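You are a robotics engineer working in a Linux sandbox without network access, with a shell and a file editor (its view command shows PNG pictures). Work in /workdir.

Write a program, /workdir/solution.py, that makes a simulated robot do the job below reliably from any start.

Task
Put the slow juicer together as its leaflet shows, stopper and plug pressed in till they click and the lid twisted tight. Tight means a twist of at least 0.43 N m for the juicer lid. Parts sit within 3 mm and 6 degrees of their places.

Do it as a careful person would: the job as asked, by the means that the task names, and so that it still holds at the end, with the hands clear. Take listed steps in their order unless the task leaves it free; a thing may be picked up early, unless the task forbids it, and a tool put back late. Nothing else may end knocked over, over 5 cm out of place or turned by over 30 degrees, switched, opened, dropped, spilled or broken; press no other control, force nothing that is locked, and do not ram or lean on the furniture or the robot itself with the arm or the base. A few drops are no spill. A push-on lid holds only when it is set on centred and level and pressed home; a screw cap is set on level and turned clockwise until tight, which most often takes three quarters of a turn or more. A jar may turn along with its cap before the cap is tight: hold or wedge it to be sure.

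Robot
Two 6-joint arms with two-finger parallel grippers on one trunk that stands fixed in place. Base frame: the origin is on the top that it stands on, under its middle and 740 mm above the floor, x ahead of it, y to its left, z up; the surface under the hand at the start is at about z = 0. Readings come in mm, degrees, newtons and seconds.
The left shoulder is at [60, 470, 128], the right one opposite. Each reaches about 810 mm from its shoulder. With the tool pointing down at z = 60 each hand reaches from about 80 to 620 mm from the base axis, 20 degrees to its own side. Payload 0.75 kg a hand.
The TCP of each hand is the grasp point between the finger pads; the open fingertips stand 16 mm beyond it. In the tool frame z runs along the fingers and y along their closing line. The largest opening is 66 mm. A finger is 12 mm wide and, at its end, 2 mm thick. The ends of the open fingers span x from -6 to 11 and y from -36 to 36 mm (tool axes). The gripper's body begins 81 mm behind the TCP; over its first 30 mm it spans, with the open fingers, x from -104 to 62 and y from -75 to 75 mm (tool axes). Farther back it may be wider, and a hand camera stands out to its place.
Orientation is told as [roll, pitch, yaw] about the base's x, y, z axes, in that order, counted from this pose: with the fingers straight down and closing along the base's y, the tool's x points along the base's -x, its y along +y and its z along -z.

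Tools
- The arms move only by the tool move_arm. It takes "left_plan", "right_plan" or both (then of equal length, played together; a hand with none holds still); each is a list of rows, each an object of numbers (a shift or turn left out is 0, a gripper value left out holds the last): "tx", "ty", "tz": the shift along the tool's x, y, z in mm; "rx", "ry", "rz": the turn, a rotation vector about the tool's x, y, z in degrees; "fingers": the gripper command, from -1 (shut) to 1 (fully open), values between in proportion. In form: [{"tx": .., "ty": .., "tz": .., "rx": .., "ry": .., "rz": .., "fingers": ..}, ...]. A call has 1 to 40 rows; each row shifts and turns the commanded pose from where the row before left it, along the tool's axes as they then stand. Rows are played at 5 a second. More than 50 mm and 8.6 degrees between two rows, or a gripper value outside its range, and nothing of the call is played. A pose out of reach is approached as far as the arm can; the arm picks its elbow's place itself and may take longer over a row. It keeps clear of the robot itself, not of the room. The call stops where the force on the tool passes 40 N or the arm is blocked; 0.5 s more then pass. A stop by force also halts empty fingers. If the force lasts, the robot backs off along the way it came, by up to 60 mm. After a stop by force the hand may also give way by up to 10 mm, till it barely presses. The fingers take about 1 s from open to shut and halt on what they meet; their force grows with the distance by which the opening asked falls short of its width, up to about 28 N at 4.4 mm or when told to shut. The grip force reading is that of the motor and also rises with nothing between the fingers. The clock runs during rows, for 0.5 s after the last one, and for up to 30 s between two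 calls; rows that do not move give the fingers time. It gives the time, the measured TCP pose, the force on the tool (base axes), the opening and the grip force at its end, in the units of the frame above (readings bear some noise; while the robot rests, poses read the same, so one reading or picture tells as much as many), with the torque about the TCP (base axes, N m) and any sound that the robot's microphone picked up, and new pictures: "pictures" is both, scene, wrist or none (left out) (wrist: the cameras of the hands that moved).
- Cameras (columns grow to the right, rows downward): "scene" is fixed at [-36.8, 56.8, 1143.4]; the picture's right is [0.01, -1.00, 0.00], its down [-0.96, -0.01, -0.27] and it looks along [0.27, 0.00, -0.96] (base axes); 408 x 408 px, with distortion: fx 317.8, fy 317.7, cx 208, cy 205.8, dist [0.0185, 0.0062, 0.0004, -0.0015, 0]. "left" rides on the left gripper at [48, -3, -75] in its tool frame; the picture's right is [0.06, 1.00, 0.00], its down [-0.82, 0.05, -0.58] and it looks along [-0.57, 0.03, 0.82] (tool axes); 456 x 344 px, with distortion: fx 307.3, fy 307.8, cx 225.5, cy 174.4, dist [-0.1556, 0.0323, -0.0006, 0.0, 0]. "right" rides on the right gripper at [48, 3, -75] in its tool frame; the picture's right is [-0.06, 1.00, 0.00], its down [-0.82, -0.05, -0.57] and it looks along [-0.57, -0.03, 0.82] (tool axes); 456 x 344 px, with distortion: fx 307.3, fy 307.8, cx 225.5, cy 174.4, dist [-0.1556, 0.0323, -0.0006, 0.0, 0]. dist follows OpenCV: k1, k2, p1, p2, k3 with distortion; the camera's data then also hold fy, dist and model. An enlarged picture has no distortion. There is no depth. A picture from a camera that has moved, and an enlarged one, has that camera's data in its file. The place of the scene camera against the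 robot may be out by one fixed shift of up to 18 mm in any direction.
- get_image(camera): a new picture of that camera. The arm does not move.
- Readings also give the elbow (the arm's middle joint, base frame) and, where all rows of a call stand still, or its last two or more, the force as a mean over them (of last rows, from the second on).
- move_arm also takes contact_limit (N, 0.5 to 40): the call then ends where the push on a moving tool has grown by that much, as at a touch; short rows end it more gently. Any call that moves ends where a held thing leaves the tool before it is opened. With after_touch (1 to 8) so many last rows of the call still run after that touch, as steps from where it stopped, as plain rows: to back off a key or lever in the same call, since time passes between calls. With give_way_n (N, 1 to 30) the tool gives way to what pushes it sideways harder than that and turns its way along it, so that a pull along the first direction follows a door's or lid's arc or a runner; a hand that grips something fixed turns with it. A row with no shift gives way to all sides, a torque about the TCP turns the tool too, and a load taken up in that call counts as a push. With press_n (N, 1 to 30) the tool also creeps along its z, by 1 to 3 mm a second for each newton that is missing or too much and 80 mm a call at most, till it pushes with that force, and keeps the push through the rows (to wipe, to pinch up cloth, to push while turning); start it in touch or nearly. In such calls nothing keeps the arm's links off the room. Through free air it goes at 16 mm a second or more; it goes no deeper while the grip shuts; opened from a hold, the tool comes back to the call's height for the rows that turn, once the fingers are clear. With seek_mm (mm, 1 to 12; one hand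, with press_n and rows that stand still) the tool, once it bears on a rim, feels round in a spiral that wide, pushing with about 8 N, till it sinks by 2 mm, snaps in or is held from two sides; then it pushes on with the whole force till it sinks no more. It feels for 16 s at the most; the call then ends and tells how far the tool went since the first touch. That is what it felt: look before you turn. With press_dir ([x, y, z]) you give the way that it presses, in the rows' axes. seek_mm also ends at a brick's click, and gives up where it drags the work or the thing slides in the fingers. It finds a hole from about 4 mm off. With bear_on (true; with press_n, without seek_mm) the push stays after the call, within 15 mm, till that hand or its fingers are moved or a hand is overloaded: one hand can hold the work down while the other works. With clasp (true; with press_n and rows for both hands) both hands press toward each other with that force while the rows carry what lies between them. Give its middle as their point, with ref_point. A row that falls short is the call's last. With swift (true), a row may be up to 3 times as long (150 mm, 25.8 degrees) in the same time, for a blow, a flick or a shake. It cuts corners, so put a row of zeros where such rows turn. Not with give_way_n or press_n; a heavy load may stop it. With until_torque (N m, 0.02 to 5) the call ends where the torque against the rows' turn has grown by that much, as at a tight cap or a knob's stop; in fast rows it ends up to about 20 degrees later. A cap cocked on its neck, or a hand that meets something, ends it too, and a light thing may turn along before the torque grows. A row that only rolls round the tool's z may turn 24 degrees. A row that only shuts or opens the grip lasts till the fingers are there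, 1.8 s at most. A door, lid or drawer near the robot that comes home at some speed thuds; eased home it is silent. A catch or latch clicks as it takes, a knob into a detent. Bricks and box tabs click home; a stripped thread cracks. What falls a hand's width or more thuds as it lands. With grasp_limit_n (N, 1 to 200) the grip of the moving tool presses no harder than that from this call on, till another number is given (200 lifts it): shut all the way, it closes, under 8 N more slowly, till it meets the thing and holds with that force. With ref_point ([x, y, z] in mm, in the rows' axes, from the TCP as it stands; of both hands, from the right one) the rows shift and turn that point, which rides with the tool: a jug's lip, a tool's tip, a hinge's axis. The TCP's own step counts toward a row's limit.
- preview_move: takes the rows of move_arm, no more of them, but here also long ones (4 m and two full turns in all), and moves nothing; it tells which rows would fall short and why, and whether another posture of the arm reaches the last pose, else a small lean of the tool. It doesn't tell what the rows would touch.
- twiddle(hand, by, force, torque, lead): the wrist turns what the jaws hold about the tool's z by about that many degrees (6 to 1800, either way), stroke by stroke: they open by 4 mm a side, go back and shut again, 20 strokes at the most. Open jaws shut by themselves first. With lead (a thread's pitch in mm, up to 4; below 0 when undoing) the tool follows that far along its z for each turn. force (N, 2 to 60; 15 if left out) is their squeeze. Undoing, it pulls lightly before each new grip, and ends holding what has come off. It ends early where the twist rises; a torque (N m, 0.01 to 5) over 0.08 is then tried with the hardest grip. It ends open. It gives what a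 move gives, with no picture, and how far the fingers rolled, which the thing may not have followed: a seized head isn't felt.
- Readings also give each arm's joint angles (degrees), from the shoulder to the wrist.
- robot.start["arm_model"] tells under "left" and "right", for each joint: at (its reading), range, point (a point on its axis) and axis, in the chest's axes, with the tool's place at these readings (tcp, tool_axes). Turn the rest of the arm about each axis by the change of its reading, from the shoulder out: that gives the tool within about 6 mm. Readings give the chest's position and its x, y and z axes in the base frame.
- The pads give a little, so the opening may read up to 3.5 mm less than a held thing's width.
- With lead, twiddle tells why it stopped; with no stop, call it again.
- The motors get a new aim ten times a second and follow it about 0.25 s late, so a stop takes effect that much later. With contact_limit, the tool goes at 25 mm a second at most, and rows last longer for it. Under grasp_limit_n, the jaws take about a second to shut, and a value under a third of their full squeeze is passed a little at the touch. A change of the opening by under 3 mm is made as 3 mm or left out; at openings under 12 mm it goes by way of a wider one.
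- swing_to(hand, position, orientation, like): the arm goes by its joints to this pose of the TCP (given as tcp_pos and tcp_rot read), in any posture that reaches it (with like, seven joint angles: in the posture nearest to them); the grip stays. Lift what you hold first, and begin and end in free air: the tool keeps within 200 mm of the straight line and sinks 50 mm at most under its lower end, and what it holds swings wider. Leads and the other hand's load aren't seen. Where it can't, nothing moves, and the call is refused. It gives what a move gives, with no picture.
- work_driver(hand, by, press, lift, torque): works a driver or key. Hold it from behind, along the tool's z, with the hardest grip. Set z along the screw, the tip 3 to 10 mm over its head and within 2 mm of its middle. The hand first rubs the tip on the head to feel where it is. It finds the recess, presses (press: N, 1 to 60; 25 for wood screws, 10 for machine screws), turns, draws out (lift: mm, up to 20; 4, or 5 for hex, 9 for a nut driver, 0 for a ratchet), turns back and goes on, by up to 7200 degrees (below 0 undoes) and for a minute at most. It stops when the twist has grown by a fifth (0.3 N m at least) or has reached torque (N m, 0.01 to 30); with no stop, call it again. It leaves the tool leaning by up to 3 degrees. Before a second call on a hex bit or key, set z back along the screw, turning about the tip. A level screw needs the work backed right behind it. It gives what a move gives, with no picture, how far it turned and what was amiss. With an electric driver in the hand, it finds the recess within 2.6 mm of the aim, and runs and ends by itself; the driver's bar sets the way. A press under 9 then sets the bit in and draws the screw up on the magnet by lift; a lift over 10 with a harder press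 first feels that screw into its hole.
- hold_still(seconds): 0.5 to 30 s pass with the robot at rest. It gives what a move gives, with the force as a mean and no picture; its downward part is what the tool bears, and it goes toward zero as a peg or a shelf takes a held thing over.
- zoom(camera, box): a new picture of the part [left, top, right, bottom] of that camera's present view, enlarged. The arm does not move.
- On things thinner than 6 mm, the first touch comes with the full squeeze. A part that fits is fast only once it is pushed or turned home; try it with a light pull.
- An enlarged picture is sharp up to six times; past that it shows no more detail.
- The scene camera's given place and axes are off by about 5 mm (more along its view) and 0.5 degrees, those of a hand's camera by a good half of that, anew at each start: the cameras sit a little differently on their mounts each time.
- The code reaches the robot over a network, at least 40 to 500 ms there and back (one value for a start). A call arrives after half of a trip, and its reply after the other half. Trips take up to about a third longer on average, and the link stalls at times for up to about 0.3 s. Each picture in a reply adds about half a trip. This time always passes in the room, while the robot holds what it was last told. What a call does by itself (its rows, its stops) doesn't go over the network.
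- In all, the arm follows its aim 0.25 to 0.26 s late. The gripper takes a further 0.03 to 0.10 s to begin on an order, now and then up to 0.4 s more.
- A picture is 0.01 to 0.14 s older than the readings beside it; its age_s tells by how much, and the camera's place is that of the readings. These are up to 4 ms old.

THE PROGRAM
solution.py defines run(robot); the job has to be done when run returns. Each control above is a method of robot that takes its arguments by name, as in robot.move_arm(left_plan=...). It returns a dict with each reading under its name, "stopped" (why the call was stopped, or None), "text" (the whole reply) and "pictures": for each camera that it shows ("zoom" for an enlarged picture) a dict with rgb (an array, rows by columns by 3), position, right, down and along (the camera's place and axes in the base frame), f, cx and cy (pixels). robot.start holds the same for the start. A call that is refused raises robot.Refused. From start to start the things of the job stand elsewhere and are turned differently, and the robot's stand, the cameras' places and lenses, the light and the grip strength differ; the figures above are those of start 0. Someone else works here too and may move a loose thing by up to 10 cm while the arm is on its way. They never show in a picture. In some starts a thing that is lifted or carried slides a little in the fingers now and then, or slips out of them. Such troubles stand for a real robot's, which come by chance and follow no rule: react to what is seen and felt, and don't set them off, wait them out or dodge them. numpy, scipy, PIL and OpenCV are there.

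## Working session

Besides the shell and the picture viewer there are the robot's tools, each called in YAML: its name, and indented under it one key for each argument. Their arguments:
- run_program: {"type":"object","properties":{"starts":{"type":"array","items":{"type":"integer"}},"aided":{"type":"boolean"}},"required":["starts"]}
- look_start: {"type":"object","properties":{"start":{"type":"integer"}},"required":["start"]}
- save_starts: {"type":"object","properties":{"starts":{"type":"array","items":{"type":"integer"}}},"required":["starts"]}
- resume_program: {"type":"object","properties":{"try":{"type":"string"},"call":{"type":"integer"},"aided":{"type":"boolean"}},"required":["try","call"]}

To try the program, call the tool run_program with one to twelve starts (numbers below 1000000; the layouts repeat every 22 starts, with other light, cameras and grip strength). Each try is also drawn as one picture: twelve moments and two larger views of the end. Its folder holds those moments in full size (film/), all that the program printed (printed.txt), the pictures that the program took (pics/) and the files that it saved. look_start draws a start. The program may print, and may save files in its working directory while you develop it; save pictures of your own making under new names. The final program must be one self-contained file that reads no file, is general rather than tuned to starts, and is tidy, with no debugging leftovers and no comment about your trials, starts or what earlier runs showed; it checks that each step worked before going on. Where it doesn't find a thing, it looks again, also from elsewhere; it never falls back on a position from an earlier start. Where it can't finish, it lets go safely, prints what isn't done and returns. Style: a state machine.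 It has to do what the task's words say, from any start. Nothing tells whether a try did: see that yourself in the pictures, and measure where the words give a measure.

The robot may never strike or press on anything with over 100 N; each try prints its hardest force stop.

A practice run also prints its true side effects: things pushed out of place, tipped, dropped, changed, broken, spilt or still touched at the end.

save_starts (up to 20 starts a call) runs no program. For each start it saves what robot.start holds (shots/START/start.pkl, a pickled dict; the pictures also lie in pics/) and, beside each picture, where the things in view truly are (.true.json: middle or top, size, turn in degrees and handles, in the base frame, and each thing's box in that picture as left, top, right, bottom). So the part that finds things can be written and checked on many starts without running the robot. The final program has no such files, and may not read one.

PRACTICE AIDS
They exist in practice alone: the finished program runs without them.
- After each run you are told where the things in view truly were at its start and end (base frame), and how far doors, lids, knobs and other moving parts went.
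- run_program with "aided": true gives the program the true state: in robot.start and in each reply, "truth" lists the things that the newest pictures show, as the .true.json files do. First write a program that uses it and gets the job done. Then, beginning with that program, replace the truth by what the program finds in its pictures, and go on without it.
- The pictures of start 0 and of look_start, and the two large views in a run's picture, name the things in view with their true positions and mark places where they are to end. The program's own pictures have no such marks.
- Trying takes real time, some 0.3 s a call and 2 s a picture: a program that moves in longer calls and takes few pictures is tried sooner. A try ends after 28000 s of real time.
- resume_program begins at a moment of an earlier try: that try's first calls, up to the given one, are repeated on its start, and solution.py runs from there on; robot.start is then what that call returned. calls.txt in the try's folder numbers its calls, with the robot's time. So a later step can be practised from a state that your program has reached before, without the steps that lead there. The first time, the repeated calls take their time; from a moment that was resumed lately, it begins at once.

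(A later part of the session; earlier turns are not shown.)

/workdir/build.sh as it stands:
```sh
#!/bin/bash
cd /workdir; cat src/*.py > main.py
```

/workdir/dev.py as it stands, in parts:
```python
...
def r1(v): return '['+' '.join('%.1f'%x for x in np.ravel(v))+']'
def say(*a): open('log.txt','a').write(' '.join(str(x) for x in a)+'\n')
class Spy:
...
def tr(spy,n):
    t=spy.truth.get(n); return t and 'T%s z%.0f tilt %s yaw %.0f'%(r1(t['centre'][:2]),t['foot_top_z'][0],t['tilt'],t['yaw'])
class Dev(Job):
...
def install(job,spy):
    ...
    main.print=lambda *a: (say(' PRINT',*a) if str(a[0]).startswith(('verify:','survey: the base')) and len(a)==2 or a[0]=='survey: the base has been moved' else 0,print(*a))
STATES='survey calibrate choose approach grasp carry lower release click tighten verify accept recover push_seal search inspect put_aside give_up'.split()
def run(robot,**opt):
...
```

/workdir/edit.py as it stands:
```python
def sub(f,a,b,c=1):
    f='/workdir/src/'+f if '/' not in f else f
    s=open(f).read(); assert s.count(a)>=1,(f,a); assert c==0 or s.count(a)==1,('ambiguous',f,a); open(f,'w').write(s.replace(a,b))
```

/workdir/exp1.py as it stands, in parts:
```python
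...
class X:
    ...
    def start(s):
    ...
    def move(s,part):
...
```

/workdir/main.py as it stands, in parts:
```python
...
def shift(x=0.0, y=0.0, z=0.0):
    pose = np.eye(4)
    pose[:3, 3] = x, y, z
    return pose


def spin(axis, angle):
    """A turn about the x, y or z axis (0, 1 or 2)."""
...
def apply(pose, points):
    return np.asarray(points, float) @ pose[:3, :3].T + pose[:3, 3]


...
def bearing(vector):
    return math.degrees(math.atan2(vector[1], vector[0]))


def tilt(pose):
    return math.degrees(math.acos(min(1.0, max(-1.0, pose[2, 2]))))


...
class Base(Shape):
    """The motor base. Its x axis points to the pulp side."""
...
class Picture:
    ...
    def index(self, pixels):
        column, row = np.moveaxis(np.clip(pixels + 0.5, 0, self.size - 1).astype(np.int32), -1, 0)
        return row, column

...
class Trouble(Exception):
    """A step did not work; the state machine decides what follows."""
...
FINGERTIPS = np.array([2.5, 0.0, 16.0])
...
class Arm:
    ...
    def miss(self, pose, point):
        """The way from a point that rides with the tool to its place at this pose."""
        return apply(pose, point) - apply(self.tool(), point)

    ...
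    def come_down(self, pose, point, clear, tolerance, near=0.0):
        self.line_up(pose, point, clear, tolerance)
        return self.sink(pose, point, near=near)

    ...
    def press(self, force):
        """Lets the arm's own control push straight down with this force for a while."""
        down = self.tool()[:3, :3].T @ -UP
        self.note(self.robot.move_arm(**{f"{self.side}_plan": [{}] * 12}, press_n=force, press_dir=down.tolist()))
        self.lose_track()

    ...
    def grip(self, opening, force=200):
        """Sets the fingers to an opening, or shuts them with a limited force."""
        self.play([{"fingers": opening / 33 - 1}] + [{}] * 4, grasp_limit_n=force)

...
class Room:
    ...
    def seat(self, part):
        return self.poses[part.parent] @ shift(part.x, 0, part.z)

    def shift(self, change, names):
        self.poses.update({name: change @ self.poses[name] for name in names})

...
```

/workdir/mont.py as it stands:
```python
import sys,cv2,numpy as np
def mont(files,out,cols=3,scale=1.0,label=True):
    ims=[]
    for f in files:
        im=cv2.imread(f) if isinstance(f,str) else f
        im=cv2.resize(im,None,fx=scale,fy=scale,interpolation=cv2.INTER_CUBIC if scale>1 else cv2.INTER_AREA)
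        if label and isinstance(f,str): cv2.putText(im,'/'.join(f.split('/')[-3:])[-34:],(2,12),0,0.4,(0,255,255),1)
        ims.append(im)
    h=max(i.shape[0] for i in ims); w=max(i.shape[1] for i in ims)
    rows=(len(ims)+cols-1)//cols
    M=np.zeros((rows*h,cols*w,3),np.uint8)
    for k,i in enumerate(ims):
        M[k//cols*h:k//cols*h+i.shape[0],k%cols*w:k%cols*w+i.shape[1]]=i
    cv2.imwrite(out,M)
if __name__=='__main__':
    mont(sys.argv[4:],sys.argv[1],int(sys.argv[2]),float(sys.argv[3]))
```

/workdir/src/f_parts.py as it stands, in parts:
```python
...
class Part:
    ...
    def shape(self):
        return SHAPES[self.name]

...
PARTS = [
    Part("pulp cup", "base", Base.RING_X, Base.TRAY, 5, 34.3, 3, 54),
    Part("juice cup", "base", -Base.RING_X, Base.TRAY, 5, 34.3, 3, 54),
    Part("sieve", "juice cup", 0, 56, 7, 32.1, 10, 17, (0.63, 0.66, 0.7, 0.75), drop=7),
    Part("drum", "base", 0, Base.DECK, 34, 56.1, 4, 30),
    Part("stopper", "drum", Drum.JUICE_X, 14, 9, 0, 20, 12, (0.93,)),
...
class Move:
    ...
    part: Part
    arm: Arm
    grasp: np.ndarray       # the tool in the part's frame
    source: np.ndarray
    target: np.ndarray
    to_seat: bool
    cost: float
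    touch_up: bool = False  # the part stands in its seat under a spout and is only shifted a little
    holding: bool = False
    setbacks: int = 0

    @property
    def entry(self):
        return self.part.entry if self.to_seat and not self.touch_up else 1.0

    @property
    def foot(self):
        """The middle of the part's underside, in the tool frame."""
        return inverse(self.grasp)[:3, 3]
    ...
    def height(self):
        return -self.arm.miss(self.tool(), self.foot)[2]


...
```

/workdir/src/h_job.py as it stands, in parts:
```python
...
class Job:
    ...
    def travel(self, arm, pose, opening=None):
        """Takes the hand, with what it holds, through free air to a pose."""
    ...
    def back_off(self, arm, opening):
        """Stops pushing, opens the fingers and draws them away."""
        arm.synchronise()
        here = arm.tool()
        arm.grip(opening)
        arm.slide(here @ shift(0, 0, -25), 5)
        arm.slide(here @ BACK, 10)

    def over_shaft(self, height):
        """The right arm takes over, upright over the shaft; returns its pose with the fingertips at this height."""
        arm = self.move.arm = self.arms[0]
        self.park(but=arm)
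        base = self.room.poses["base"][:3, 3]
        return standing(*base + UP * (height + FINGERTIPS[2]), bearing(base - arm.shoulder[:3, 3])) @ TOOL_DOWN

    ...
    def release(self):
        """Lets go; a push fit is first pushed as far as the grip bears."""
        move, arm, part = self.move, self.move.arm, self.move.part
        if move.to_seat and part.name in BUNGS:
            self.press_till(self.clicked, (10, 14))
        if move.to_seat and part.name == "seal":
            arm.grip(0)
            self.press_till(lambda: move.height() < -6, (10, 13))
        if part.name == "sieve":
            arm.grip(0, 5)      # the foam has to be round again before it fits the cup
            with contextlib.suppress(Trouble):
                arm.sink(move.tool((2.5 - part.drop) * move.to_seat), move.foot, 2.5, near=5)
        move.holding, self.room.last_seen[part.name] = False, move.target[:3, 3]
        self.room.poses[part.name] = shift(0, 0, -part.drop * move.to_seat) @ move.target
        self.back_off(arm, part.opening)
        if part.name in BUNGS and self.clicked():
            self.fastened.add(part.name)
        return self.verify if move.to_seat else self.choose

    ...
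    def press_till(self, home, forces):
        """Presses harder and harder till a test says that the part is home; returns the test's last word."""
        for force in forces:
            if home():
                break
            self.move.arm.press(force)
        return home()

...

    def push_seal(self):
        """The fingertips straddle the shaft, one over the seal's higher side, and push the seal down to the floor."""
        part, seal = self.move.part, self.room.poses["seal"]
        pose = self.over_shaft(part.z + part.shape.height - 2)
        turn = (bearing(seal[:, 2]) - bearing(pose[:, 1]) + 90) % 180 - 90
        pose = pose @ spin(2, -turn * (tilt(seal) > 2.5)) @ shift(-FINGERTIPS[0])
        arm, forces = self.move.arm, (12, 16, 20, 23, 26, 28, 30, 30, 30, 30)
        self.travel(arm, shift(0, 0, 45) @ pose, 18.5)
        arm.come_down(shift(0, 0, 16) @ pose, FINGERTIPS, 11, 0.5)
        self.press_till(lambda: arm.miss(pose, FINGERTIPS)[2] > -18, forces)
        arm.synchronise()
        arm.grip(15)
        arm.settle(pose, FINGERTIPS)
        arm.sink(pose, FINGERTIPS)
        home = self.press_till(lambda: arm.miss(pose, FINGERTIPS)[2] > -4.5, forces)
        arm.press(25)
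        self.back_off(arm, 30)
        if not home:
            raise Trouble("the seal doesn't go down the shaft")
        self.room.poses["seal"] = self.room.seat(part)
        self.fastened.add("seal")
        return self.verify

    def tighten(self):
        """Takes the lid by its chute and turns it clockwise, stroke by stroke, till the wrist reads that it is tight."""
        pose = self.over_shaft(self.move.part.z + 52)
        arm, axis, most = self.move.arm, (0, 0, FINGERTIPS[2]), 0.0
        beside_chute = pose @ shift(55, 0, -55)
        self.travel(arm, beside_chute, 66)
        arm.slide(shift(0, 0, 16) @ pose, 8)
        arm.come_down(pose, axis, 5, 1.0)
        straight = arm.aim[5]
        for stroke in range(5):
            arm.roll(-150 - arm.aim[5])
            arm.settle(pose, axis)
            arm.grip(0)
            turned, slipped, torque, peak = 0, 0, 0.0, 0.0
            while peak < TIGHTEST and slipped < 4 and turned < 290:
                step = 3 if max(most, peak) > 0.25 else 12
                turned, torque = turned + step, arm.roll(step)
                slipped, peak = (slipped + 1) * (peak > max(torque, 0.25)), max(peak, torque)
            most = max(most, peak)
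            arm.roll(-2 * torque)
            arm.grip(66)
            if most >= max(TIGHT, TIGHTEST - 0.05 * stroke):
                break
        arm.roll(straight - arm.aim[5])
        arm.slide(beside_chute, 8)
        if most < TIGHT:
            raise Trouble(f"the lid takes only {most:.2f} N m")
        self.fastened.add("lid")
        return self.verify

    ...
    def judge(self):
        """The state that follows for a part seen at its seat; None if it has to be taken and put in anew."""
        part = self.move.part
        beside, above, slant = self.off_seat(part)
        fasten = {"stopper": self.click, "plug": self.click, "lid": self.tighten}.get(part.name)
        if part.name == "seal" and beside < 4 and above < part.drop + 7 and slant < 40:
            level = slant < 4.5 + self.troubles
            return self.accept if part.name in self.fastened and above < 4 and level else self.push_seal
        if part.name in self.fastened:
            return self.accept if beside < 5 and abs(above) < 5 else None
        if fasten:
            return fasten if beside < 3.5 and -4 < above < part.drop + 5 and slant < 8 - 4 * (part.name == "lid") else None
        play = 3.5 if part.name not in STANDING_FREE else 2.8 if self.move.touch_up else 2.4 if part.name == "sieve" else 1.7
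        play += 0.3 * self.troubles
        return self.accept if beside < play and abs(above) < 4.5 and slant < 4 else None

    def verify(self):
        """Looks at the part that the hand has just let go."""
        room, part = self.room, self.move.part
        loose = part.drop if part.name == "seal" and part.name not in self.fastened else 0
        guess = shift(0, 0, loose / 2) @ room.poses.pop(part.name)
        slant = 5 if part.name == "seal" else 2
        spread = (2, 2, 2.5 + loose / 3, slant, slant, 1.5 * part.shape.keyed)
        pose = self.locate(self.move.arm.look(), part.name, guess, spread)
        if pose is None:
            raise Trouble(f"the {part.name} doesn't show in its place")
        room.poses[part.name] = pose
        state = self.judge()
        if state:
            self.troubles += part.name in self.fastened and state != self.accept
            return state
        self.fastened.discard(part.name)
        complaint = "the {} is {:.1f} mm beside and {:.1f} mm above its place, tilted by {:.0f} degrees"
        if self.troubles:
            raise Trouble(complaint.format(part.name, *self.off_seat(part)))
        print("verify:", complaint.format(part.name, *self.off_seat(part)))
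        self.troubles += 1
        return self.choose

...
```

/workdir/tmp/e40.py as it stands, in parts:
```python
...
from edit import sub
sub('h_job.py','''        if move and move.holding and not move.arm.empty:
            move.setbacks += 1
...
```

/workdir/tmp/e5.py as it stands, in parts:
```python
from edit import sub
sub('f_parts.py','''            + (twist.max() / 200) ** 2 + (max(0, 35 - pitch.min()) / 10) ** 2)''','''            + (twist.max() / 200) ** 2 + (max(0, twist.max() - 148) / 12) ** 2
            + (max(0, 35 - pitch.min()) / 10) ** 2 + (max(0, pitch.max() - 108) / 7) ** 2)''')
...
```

```bash
cd /workdir; for s in 27 28 30 31 32 33 44; do echo "#### $s"; awk '/^== seal/{p=1} /^== cage/{p=0} p' runs/039_start$s/log.txt | cut -c1-170 | sed 's/ seen [0-9.]* / /; s/ yaw.*//' | grep -v "^ > \(recover\|survey\)\|find True" | awk '/hold/{h++} h>=2' ; done
```

```text
#### 27
  hold sup 0.65 k 0.81 n 1 [0.8 -0.1 -1.6 0.8 -0.5 -1.3] open 20.2 tilt 0.4 at [285.3 -52.4] z161.3 T[285.0 -51.0] z157 tilt 3
   [317] come_down  0.1 foot [0.2 0.5 0.1] tilt 1.0 [2.8 6.9 12.8] 22.7 P -15/6.4 -14/1.2 -14/-0.9 -13/9.4 -9/6.5 -6/5.4 -4/2.5 -3/2.0 -1/0.1
   [319] press 10 tips [-0.2 1.3 17.0] elbow 69 [4.2 10.3 18.8] 22.1
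   [320] press 13 tips [-0.1 1.3 16.7] elbow 69 [4.6 9.4 19.8] 22.1
  look seal  sup 0.82 col 0.49 [-0.1 -0.1 12.3] at [285.1 -51.1] z132.3 tilt 12.0 T[285.0 -51.0] z128 tilt 13
 > push_seal call 325 t 724 real 676
   [340] come_down [1.5 0.3 8.4] P -20/4.5 -19/1.3 -18/1.2 -17/-1.6 -14/8.9 -8/8.4 -6/8.4
   [341] press 12 tips [0.9 -0.9 26.1] elbow 74 [4.6 6.3 18.9] 19.5
    [342] MOVED seal [285.0 -51.0 136.0] [285.0 -51.0 134.0] 19
   [342] press 16 tips [0.9 -0.9 25.3] elbow 74 [1.8 2.4 22.9] 19.9
   [343] press 20 tips [0.9 -0.9 25.1] elbow 75 [1.5 0.1 27.2] 19.9
   [344] press 23 tips [0.9 -1.0 25.0] elbow 75 [2.1 -1.6 30.6] 19.9
   [354] come_down [1.5 -1.7 19.1] P 8/19.1
   [355] press 12 tips [1.5 -0.9 25.6] elbow 73 [-2.9 -25.5 16.4] 19.1
   [356] press 16 tips [1.6 -0.9 25.6] elbow 73 [-4.0 -27.8 16.8] 19.1
   [357] press 20 tips [1.5 -0.9 25.4] elbow 74 [-1.0 -21.2 26.7] 19.1
   [358] press 23 tips [1.5 -0.9 25.2] elbow 74 [1.0 -18.5 29.4] 19.1
    [359] None stopped in row 6 (right hand): the force on the tool passed its limit at 45 N (the readings are from after the stop); the commanded pose is now the measure
   [359] press 26 tips [1.7 -1.3 25.2] elbow 74 [-0.8 -2.0 4.6] 19.1
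   [360] press 28 tips [1.4 -1.6 24.8] elbow 77 [-2.7 -5.7 32.7] 18.3
   [361] press 30 tips [1.4 -1.7 24.3] elbow 78 [-3.3 -7.4 37.3] 18.3
   [362] press 30 tips [1.3 -1.8 24.0] elbow 78 [-4.7 -8.7 35.5] 18.3
    [363] None stopped in row 4 (right hand): the force on the tool passed its limit at 42 N (the readings are from after the stop); the commanded pose is now the measure
   [363] press 30 tips [1.4 -1.9 24.3] elbow 78 [0.0 0.9 5.4] 18.5
    [364] MOVED seal [285.0 -51.0 134.0] [285.0 -51.0 132.0] 15
   [364] press 30 tips [1.6 -2.4 23.8] elbow 81 [-4.1 -9.4 34.7] 17.2
   [365] press 25 tips [1.7 -2.4 23.8] elbow 81 [-6.6 -11.5 31.7] 17.2
 TROUBLE push_seal the seal doesn't go down the shaft
== seal right lean 10 cost 0.3   call 380 t 829 real 840
  look seal  sup 0.82 col 0.50 [2.0 0.3 -3.0] at [285.5 -51.5] z129.3 tilt 13.2 T[285.0 -51.0] z124 tilt 14
 > push_seal call 384 t 848 real 850
   [398] come_down [0.4 -0.4 1.1] P -22/2.2 -21/2.2 -19/1.8 -18/-2.2 -16/6.7 -14/5.8 -10/2.0 -8/1.9 -2/1.7 -0/1.5 2/1.5 3/1.1
   [407] come_down [0.4 -0.4 17.0] P 11/17.0
   [408] press 12 tips [0.5 -0.4 23.8] elbow 74 [2.2 -5.6 25.0] 19.1
   [409] press 16 tips [0.5 -0.5 23.6] elbow 74 [-0.3 -9.7 19.8] 19.1
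   [410] press 20 tips [0.6 -0.4 23.3] elbow 75 [-0.4 -9.7 25.0] 19.1
    [411] MOVED seal [285.0 -51.0 132.0] [285.0 -51.0 130.0] 9
   [411] press 23 tips [0.4 -0.5 22.6] elbow 75 [-1.2 -11.1 29.2] 19.1
   [412] press 26 tips [0.6 -0.6 21.7] elbow 75 [-1.5 -12.6 30.1] 19.1
    [413] MOVED seal [285.0 -51.0 130.0] [285.0 -51.0 127.0] 9
   [413] press 28 tips [0.5 -0.6 19.8] elbow 76 [-2.4 -13.4 30.0] 19.1
    [414] None stopped in row 3 (right hand): the force on the tool passed its limit at 44 N (the readings are from after the stop); the commanded pose is now the measure
   [414] press 30 tips [0.8 -0.3 19.1] elbow 76 [-0.7 -3.2 -2.4] 23.9
   [415] press 30 tips [0.8 -0.4 17.7] elbow 79 [-3.0 -6.9 35.2] 20.4
    [416] MOVED seal [285.0 -51.0 127.0] [285.0 -51.0 125.0] 10
    [416] None stopped in row 10 (right hand): the force on the tool passed its limit at 43 N (the readings are from after the stop); the commanded pose is now the measur
   [416] press 30 tips [1.2 -0.7 17.0] elbow 80 [1.1 0.6 4.3] 20.6
   [417] press 30 tips [1.0 -0.5 15.9] elbow 83 [-4.0 -8.9 34.7] 20.6
   [418] press 25 tips [0.8 -0.5 15.4] elbow 83 [-5.1 -11.0 30.2] 20.6
 TROUBLE push_seal the seal doesn't go down the shaft
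== seal right lean 10 cost 0.4   call 433 t 943 real 1021
  look seal  sup 0.79 col 0.45 [3.0 -0.1 -5.8] at [285.5 -51.9] z123.5 tilt 12.2 T[285.0 -51.0] z117 tilt 10
 > push_seal call 436 t 959 real 1029
   [445] come_down [-0.3 0.2 0.1] P -23/4.6 -21/2.2 -20/0.3 -18/8.9 -15/5.3 -13/1.8 -12/0.1
    [449] MOVED seal [285.0 -51.0 125.0] [285.0 -51.0 123.0] 1
   [451] come_down [0.0 0.0 9.8] P -9/12.7 -6/11.5 -1/10.1 3/10.0 8/9.8
   [452] press 12 tips [0.0 0.0 16.6] elbow 74 [-1.6 -2.6 19.0] 15.1
   [453] press 16 tips [0.2 0.1 16.2] elbow 75 [0.5 0.2 21.9] 15.1
   [454] press 20 tips [0.2 -0.2 15.6] elbow 75 [0.4 1.7 27.6] 15.1
    [455] MOVED seal [285.0 -51.0 123.0] [285.0 -51.0 117.0] 2
   [455] press 23 tips [0.4 -0.2 10.6] elbow 76 [0.5 -1.2 28.8] 15.1
    [456] MOVED seal [285.0 -51.0 117.0] [285.0 -51.0 115.0] 2
   [456] press 25 tips [0.4 0.7 8.8] elbow 76 [0.2 1.0 31.2] 16.4
  look seal  sup 0.83 col 0.45 [0.8 1.0 0.8] at [285.7 -51.2] z110.8 tilt 2.3 T[285.0 -51.0] z110 tilt 2
#### 28
  hold sup 0.81 k 0.81 n 1 [-0.1 0.2 0.4 0.1 1.1 0.5] open 18.6 tilt 1.8 at [306.7 -77.7] z154.5 T[307.0 -78.0] z153 tilt 3
   [326] come_down  0.4 foot [-0.1 0.4 0.4] tilt 0.9 [5.7 9.2 9.8] 22.4 P -26/6.2 -25/4.7 -23/-2.5 -19/8.3 -16/5.0 -13/4.1 -8/2.4 -5/0.4
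   [328] press 10 tips [0.2 0.4 18.7] elbow 74 [5.5 8.3 14.4] 22.0
   [329] press 13 tips [0.1 0.6 17.0] elbow 75 [6.5 9.1 18.9] 22.0
  look seal  sup 0.82 col 0.47 [0.1 0.9 10.0] at [308.1 -77.2] z130.0 tilt 0.9 T[309.0 -78.0] z129 tilt 1
 > push_seal call 334 t 760 real 724
   [343] come_down [0.0 0.2 5.4] P -24/2.9 -21/2.9 -19/-0.8 -16/7.0 -14/5.6 -10/5.6 -1/5.4
   [344] press 12 tips [0.1 0.2 28.4] elbow 76 [5.8 9.7 18.2] 17.9
   [345] press 16 tips [-0.0 0.1 28.2] elbow 76 [4.1 6.1 22.9] 17.9
    [346] MOVED seal [309.0 -78.0 134.0] [309.0 -78.0 124.0] 1
   [346] press 20 tips [0.1 0.3 18.4] elbow 78 [2.0 3.4 23.3] 18.2
   [357] come_down [-0.3 0.3 10.9] P 6/11.1 6/10.9
   [358] press 12 tips [-0.3 0.3 17.7] elbow 76 [-0.3 1.4 18.0] 15.2
   [359] press 16 tips [-0.1 0.0 17.3] elbow 76 [2.4 5.0 23.1] 15.2
    [360] MOVED seal [309.0 -78.0 124.0] [309.0 -78.0 120.0] 0
   [360] press 20 tips [-0.0 0.3 14.3] elbow 77 [0.1 3.5 24.9] 15.2
    [361] MOVED seal [309.0 -78.0 120.0] [309.0 -78.0 115.0] 0
   [361] press 23 tips [-0.0 0.2 8.9] elbow 78 [-0.9 1.2 29.2] 15.2
   [362] press 25 tips [0.1 0.3 8.9] elbow 78 [-0.8 0.6 29.9] 15.2
  look seal  sup 0.71 col 0.52 [0.2 0.9 0.3] at [308.1 -77.2] z110.3 tilt 2.9 T[309.0 -78.0] z110 tilt 0
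#### 30
  hold sup 0.84 k 0.81 n 1 [-0.1 -0.2 0.1 0.3 0.0 -0.4] open 18.7 tilt 0.8 at [320.1 -72.5] z157.7 T[320.0 -72.0] z156 tilt 3
   [312] come_down  -2.0 foot [-0.2 -0.4 -2.0] tilt 1.7 [5.3 9.1 11.1] 22.8 P -20/5.9 -19/1.5 -18/0.7 -17/8.5 -15/7.2 -12/5.0 -6/2.9 -3/2.9 -1/1.3 1/1.1 3/-2.0
   [314] press 10 tips [-0.5 -1.7 15.6] elbow 70 [2.5 6.0 15.3] 21.8
   [315] press 13 tips [-0.4 -1.9 13.4] elbow 71 [3.1 8.3 17.5] 21.8
  look seal  sup 0.85 col 0.52 [0.3 0.4 9.0] at [320.2 -69.9] z129.0 tilt 2.9 T[320.0 -70.0] z127 tilt 2
 > push_seal call 320 t 634 real 617
   [334] come_down [0.9 0.4 3.0] P -24/3.6 -22/0.3 -20/6.0 -17/4.9 -15/3.2 -10/3.1 -6/3.0 -2/3.0
    [335] MOVED seal [320.0 -70.0 132.0] [320.0 -69.0 129.0] 3
   [335] press 12 tips [0.3 0.4 22.8] elbow 72 [5.8 6.1 16.2] 19.0
    [340] MOVED seal [320.0 -69.0 129.0] [320.0 -69.0 126.0] 0
    [342] MOVED seal [320.0 -69.0 126.0] [320.0 -69.0 121.0] 1
    [343] MOVED seal [320.0 -69.0 121.0] [320.0 -69.0 119.0] 1
    [344] MOVED seal [320.0 -69.0 119.0] [320.0 -69.0 116.0] 1
   [346] come_down [0.2 0.2 1.6] P 3/16.0 4/13.1 5/11.7 6/7.8 7/5.8 8/3.2 10/1.6 11/1.6
   [347] press 25 tips [0.1 0.3 8.7] elbow 74 [1.6 2.5 30.3] 16.1
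  look seal  sup 0.85 col 0.54 [-0.4 0.9 0.6] at [319.5 -69.0] z110.6 tilt 2.3 T[320.0 -69.0] z110 tilt 1
#### 31
  hold sup 0.85 k 0.81 n 1 [0.1 0.2 -0.3 0.2 0.3 0.4] open 19.4 tilt 0.7 at [360.8 -65.0] z153.2 T[360.0 -66.0] z150 tilt 2
   [312] come_down  -2.0 foot [0.3 0.4 -2.0] tilt 1.7 [5.4 10.3 9.2] 23.0 P -21/8.7 -21/5.3 -19/2.8 -17/-0.3 -15/9.9 -13/7.2 -10/4.4 -7/3.4 -4/-2.0
   [314] press 10 tips [2.1 0.6 8.5] elbow 72 [4.6 9.1 14.3] 22.0
  look seal  sup 0.76 col 0.44 [0.3 0.5 3.5] at [361.1 -64.4] z123.5 tilt 3.3 T[361.0 -65.0] z122 tilt 4
 > push_seal call 319 t 669 real 642
   [329] come_down [0.2 -0.6 -1.2] P -22/2.3 -22/1.5 -21/-1.9 -20/7.1 -20/5.5 -21/1.4 -20/-1.2
    [342] MOVED seal [361.0 -65.0 128.0] [361.0 -65.0 126.0] 2
   [342] come_down [0.1 0.3 12.6] P -16/16.3 -13/14.2 -9/14.1 -5/13.5 -3/12.6
    [343] MOVED seal [361.0 -65.0 126.0] [361.0 -65.0 115.0] 2
   [343] press 12 tips [0.0 0.3 8.7] elbow 65 [8.1 11.4 18.5] 15.1
   [344] press 25 tips [0.2 0.4 8.8] elbow 68 [3.9 5.6 31.9] 15.1
  look seal  sup 0.79 col 0.49 [-0.1 0.2 0.5] at [360.8 -64.9] z110.5 tilt 2.2 T[361.0 -65.0] z110 tilt 1
#### 32
  hold sup 0.78 k 0.81 n 1 [0.3 -0.3 -0.8 0.7 -0.9 -0.9] open 20.1 tilt 0.8 at [321.3 -71.2] z157.0 T[322.0 -71.0] z154 tilt 2
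   [335] come_down  -0.9 foot [0.6 0.5 -0.9] tilt 1.0 [3.5 5.6 9.5] 23.2 P -15/8.3 -13/4.1 -12/0.4 -11/10.2 -9/4.0 -7/3.2 -4/0.9 -4/-0.9
   [337] press 10 tips [0.4 1.1 11.1] elbow 71 [4.6 5.4 15.9] 22.6
  look seal  sup 0.81 col 0.52 [0.1 0.5 8.3] at [320.2 -69.5] z128.3 tilt 0.5 T[320.0 -69.0] z126 tilt 2
 > push_seal call 342 t 707 real 684
    [356] MOVED seal [320.0 -69.0 131.0] [320.0 -69.0 128.0] 0
   [356] come_down [0.2 -0.0 -1.4] P -24/2.6 -23/1.7 -22/-1.2 -20/5.9 -18/5.7 -16/4.4 -11/1.8 -9/1.6 -6/1.6 -5/1.5 -3/1.4 -1/-1.4
    [358] MOVED seal [320.0 -69.0 128.0] [320.0 -69.0 126.0] 1
    [359] MOVED seal [320.0 -69.0 126.0] [320.0 -69.0 121.0] 1
   [360] come_down [0.3 -0.0 7.2] P 2/12.7 6/8.1 9/7.2
    [361] MOVED seal [320.0 -69.0 121.0] [320.0 -69.0 118.0] 1
   [361] press 12 tips [0.3 -0.0 11.6] elbow 74 [-0.2 -0.5 16.4] 14.6
    [362] MOVED seal [320.0 -69.0 118.0] [320.0 -69.0 115.0] 0
   [362] press 16 tips [0.4 0.0 8.7] elbow 74 [2.6 3.7 25.3] 14.6
   [363] press 25 tips [0.5 0.0 8.8] elbow 75 [1.0 2.0 30.6] 14.6
  look seal  sup 0.76 col 0.50 [0.3 0.6 0.7] at [320.1 -69.4] z110.7 tilt 2.1 T[320.0 -69.0] z110 tilt 0
#### 33
  hold sup 0.68 k 0.81 n 1 [-0.1 0.2 0.2 0.5 1.0 0.1] open 20.3 tilt 1.9 at [316.1 -68.9] z155.4 T[316.0 -68.0] z152 tilt 3
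   [369] come_down  -0.1 foot [0.5 0.7 -0.1] tilt 1.0 [6.2 11.1 9.8] 23.4 P -28/4.8 -27/-0.6 -24/8.2 -19/7.2 -18/7.0 -16/4.4 -13/2.5 -11/-0.1
   [371] press 10 tips [0.3 0.8 17.9] elbow 70 [4.0 8.1 13.8] 22.6
   [372] press 13 tips [0.3 0.7 15.3] elbow 71 [3.6 7.5 17.5] 22.6
  look seal  sup 0.84 col 0.54 [0.4 0.0 10.2] at [316.7 -67.6] z130.2 tilt 6.4 T[316.0 -68.0] z127 tilt 8
 > push_seal call 377 t 695 real 701
   [389] come_down [0.1 -0.6 0.5] P -21/5.0 -20/4.2 -18/1.7 -17/-2.6 -16/6.6 -14/5.0 -9/2.0 -7/1.7 -6/1.6 -4/0.5
   [399] come_down [0.2 -0.9 16.1] P 3/16.4 10/16.1
   [400] press 12 tips [0.2 -0.9 23.0] elbow 73 [-2.7 -8.5 23.0] 18.2
   [401] press 16 tips [0.1 -0.7 22.9] elbow 74 [-5.1 -11.4 19.8] 18.2
   [402] press 20 tips [0.0 -0.7 22.6] elbow 74 [-5.0 -12.0 25.1] 18.2
    [403] MOVED seal [316.0 -68.0 133.0] [316.0 -68.0 131.0] 13
   [403] press 23 tips [0.1 -0.7 22.3] elbow 74 [-5.4 -13.2 27.2] 18.2
    [404] MOVED juice cup [309.0 65.0 47.0] [311.0 66.0 47.0] 0
   [404] press 26 tips [-0.1 -0.9 22.0] elbow 75 [-5.9 -14.5 31.5] 18.2
   [405] press 28 tips [-0.0 -0.9 21.7] elbow 75 [-7.6 -14.8 32.1] 18.2
    [406] None stopped in row 4 (right hand): the force on the tool passed its limit at 45 N (the readings are from after the stop); the commanded pose is now the measure
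   [406] press 30 tips [0.2 0.4 21.6] elbow 75 [3.9 5.9 1.9] 23.9
   [407] press 30 tips [-0.0 -0.0 20.6] elbow 79 [-5.2 -6.0 34.1] 20.0
   [408] press 30 tips [0.1 -0.0 20.2] elbow 79 [-7.1 -5.5 34.8] 20.0
    [409] MOVED seal [316.0 -68.0 131.0] [316.0 -68.0 129.0] 11
    [409] None stopped in row 10 (right hand): the force on the tool passed its limit at 44 N (the readings are from after the stop); the commanded pose is now the measur
   [409] press 30 tips [-0.2 0.1 19.6] elbow 79 [3.7 7.6 8.5] 20.0
   [410] press 25 tips [-0.1 0.0 18.2] elbow 82 [-6.4 -5.6 26.5] 20.0
 TROUBLE push_seal the seal doesn't go down the shaft
    pusher 0.65 at [127.0 -14.1] z0.0 tilt 0 T[127.0 -15.0] z0 tilt 0
== seal right lean 10 cost 0.4   call 425 t 776 real 830
  look seal  sup 0.78 col 0.57 [1.8 -1.8 -3.7] at [316.8 -68.0] z126.6 tilt 9.1 T[316.0 -67.0] z121 tilt 10
 > push_seal call 429 t 795 real 840
   [447] come_down [1.0 0.1 0.4] P -24/8.7 -23/5.1 -21/1.2 -20/0.3 -16/11.9 -14/9.5 -12/5.1 -10/2.4 -8/0.4
    [456] MOVED seal [316.0 -68.0 129.0] [317.0 -67.0 127.0] 1
    [458] MOVED seal [317.0 -67.0 127.0] [317.0 -67.0 124.0] 1
    [459] MOVED seal [317.0 -67.0 124.0] [317.0 -67.0 122.0] 2
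    [460] MOVED seal [317.0 -67.0 122.0] [317.0 -67.0 116.0] 2
   [461] come_down [0.4 0.1 1.0] P -5/14.5 -1/13.2 2/11.8 6/10.3 10/7.7 9/1.6 9/1.0
   [462] press 25 tips [0.6 0.5 7.7] elbow 76 [1.0 3.9 31.6] 16.1
  look seal  sup 0.73 col 0.51 [1.3 1.5 1.0] at [317.4 -66.7] z111.0 tilt 1.5 T[317.0 -67.0] z110 tilt 1
#### 44
  hold sup 0.69 k 0.81 n 1 [0.1 0.2 -0.1 0.3 -0.4 -0.7] open 19.5 tilt 0.7 at [320.3 -70.9] z157.6 T[321.0 -70.0] z156 tilt 4
   [582] come_down  -1.7 foot [0.3 -0.0 -1.7] tilt 1.2 [6.1 7.0 12.9] 22.8 P -22/2.4 -20/0.5 -18/8.4 -14/8.3 -12/6.2 -7/4.0 -3/1.8 -1/1.5 1/-1.7
   [584] press 10 tips [-0.5 -1.1 17.2] elbow 80 [2.7 1.0 12.9] 22.0
   [585] press 13 tips [-0.6 -1.2 16.6] elbow 80 [5.0 2.4 17.5] 22.0
  look seal  sup 0.79 col 0.54 [-0.8 -0.4 7.9] at [319.8 -69.6] z127.9 tilt 13.0 T[320.0 -70.0] z125 tilt 15
 > push_seal call 590 t 1056 real 1136
    [601] MOVED seal [320.0 -70.0 133.0] [320.0 -70.0 131.0] 1
    [604] MOVED seal [320.0 -70.0 131.0] [320.0 -70.0 129.0] 2
   [604] come_down [-0.3 0.0 0.2] P -22/11.1 -20/6.4 -18/3.1 -16/0.4 -14/9.8 -12/7.0 -9/3.0 -5/2.9 -2/2.9 2/1.5 5/0.2
    [606] MOVED seal [320.0 -70.0 129.0] [320.0 -70.0 123.0] 2
    [607] MOVED seal [320.0 -70.0 123.0] [320.0 -70.0 118.0] 2
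    [608] MOVED seal [320.0 -70.0 118.0] [320.0 -70.0 115.0] 1
   [609] come_down [0.3 0.7 2.5] P 8/10.8 6/6.2 7/2.5 10/2.5
   [610] press 25 tips [0.5 0.9 9.6] elbow 76 [1.0 4.3 30.0] 16.0
  look seal  sup 0.81 col 0.45 [0.2 -0.0 0.6] at [320.4 -70.1] z110.6 tilt 2.9 T[320.0 -70.0] z110 tilt 0
```

```bash
cd /workdir; python mont.py tmp/m1.png 3 0.6 runs/039_start29/d041_seal_hold.jpg runs/039_start29/d042_seal_look.jpg runs/039_start29/d049_seal_look.jpg runs/039_start29/d050_seal_look.jpg runs/039_start29/d051_seal_look.jpg runs/039_start29/d057_seal_look.jpg
```

```text
(no output)
```

View /workdir/tmp/m1.png

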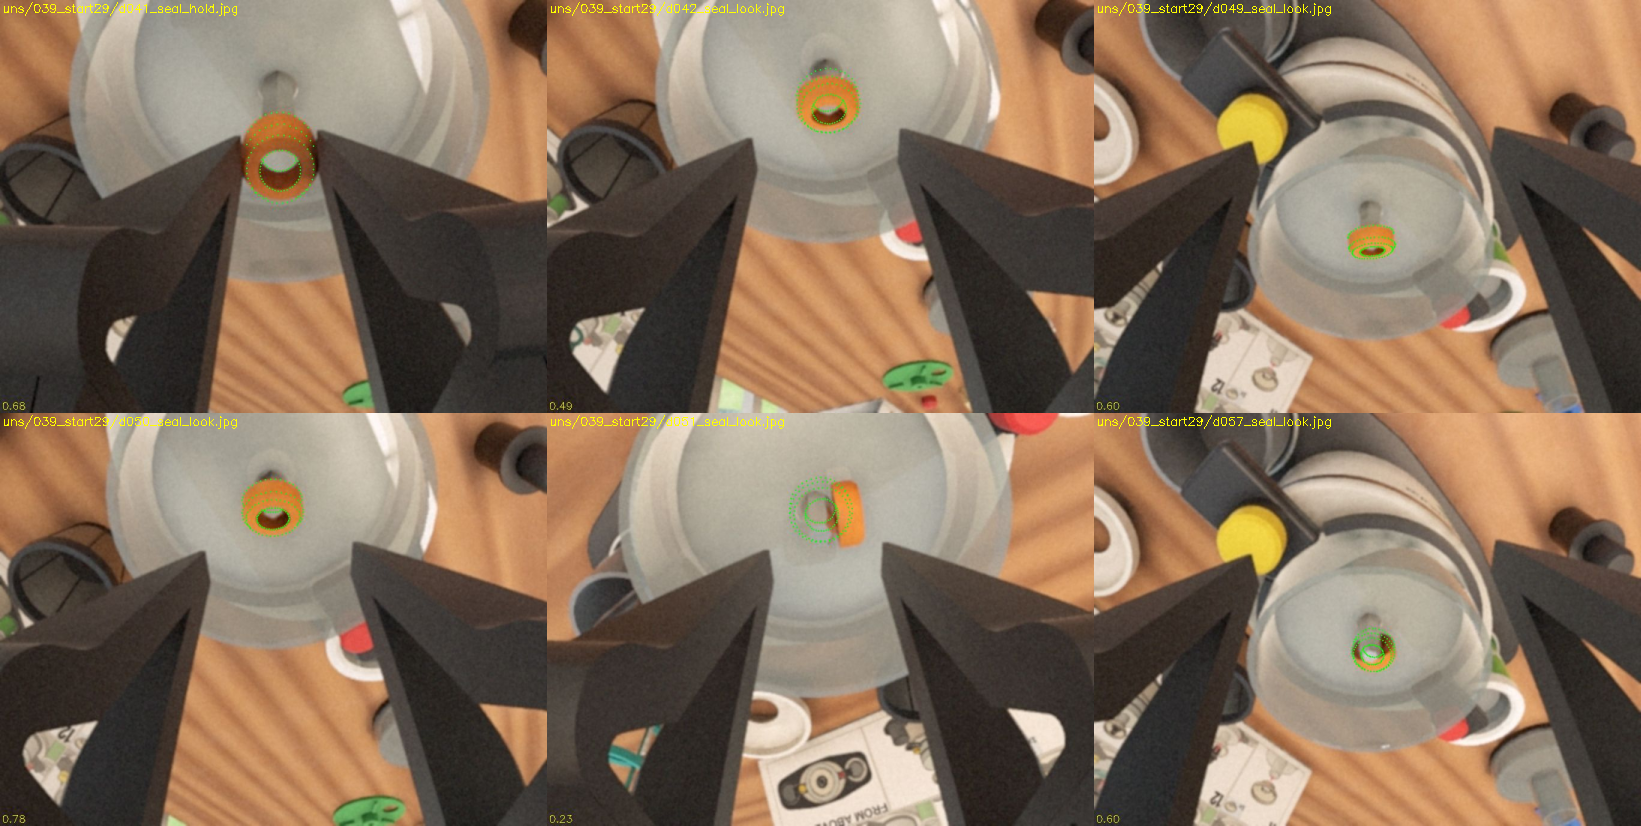

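```bash
cd /workdir; cat > tmp/e41.py <<'EOF'
import sys,re; sys.path.insert(0,'/workdir')
from edit import sub
s=open('/workdir/src/h_job.py').read()
a=s.index('    def push_seal(self):'); b=s.index('    def tighten(self):')
new='''    def press_seal(self, opening, height, forces):
        """Presses on the seal with the fingertips, two bars along its slope, till they are down to a height."""
        part, seal = self.move.part, self.room.poses["seal"]
        pose, top = self.over_shaft(height), apply(seal, (0, 0, part.shape.height))
        turn = (bearing(seal[:, 2]) - bearing(pose[:, 0]) + 90) % 180 - 90
        pose = pose @ spin(2, -turn * (tilt(seal) > 4)) @ shift(-FINGERTIPS[0])
        arm, clear = self.move.arm, max(top[2] + 0.2 * tilt(seal), Base.SHAFT) + 4 - height
        self.travel(arm, shift(0, 0, clear + 22) @ pose, opening)
        arm.come_down(pose, FINGERTIPS, clear, 0.4)
        home = self.press_till(lambda: arm.miss(pose, FINGERTIPS)[2] > -1, forces)
        arm.press(24)
        self.back_off(arm, 30)
        return home

    def level_seal(self):
        """Presses the seal level and flush with the shaft's end."""
        self.press_seal(12, Base.SHAFT, (14, 20))
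        self.room.poses["seal"] = shift(0, 0, Base.SHAFT - 119) @ self.room.seat(self.move.part)
        self.move.levelled = True
        return self.verify

    def push_seal(self):
        """The fingertips straddle the shaft and push the seal down to the drum's floor."""
        part = self.move.part
        if not self.press_seal(16.5, part.z + part.shape.height + 2, (12, 16, 20, 23, 26, 28, 28)):
            raise Trouble("the seal doesn't go down the shaft")
        self.room.poses["seal"] = self.room.seat(part)
        self.fastened.add("seal")
        return self.verify

'''
open('/workdir/src/h_job.py','w').write(s[:a]+new+s[b:])
sub('h_job.py','''        if move.to_seat and part.name == "seal":
            arm.grip(0)
            self.press_till(lambda: move.height() < -6, (10, 13))
''','')
sub('h_job.py','''        if part.name == "seal" and beside < 4 and above < part.drop + 7 and slant < 40:
            level = slant < 4.5 + self.troubles
''','''        if part.name == "seal" and beside < 5 and above < part.drop + 9 and slant < 40:
            level = slant < 4.5 + self.troubles
            if above > 15 and not (self.move.levelled and level):
                return self.level_seal
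''')
sub('f_parts.py','''    holding: bool = False
''','''    holding: bool = False
    levelled: bool = False
''')
sub('h_job.py','''        loose = part.drop if part.name == "seal" and part.name not in self.fastened else 0
        guess = shift(0, 0, loose / 2) @ room.poses.pop(part.name)
        slant = 5 if part.name == "seal" else 2
        spread = (2, 2, 2.5 + loose / 3, slant, slant, 1.5 * part.shape.keyed)
''','''        guess, slant = room.poses.pop(part.name), 12 if part.name == "seal" else 2
        spread = (2, 2, 2.5 + slant / 6, slant, slant, 1.5 * part.shape.keyed)
''')
sub('h_job.py','''shift(0, 0, -part.drop * move.to_seat) @ move.target
''','''shift(0, 0, -part.drop * (move.to_seat and part.name != "seal")) @ move.target
''')
sub('./dev.py',"recover push_seal search","recover level_seal push_seal search")
EOF
python tmp/e41.py; ./build.sh; python lint.py
cat > exp14.py <<'EOF'
# seal only, on the bare base; optional made-up lateral error (practice only)
from dev import *
def run(robot,err=0.0,seed=0,**opt):
    import dev; dev.T0=time.time()
    spy=Spy(robot); job=spy.job=Dev(spy); job.C=np.eye(4); job.until='seal'; job.__dict__.update(opt); install(job,spy)
    rng=np.random.default_rng(int(abs(spy.start['pictures']['scene']['position'][1]))+seed)
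    job.room.seated|={p.name for p in PARTS[:6]}
    main.PATIENCE=3
    lower=job.lower
    def lower1():
        a=rng.uniform(0,6.3); e=err*np.array([np.cos(a),np.sin(a)]); say('#### ERR',r1(e)); job.move.target=shift(*e)@job.move.target
        return lower()
    lower1.__name__='lower'; job.lower=lower1
    job.park0=job.park
    try: job.run()
    finally: say('END t %.0f real %.0f calls %d'%(spy.t,time.time()-dev.T0,spy.n)); say('  ',tr(spy,'seal'))
EOF
cat > solution.py <<'EOF'
import sys,builtins; sys.path.insert(0,'/workdir')
import exp14, main
def run(robot):
    import dev
    dev.print=lambda *a: None
    exp14.run(robot,err=0.8)
EOF
grep -n "main.print" dev.py | cut -c1-80; ls tmp/cal3_* | wc -l
```

```text
unused local arc in __init__
unused local x in __init__
unused local random in route
unused globals set()
unused attrs set()
long []
132:    main.print=lambda *a: (say(' PRINT',*a) if str(a[0]).startswith(('verify
22
```

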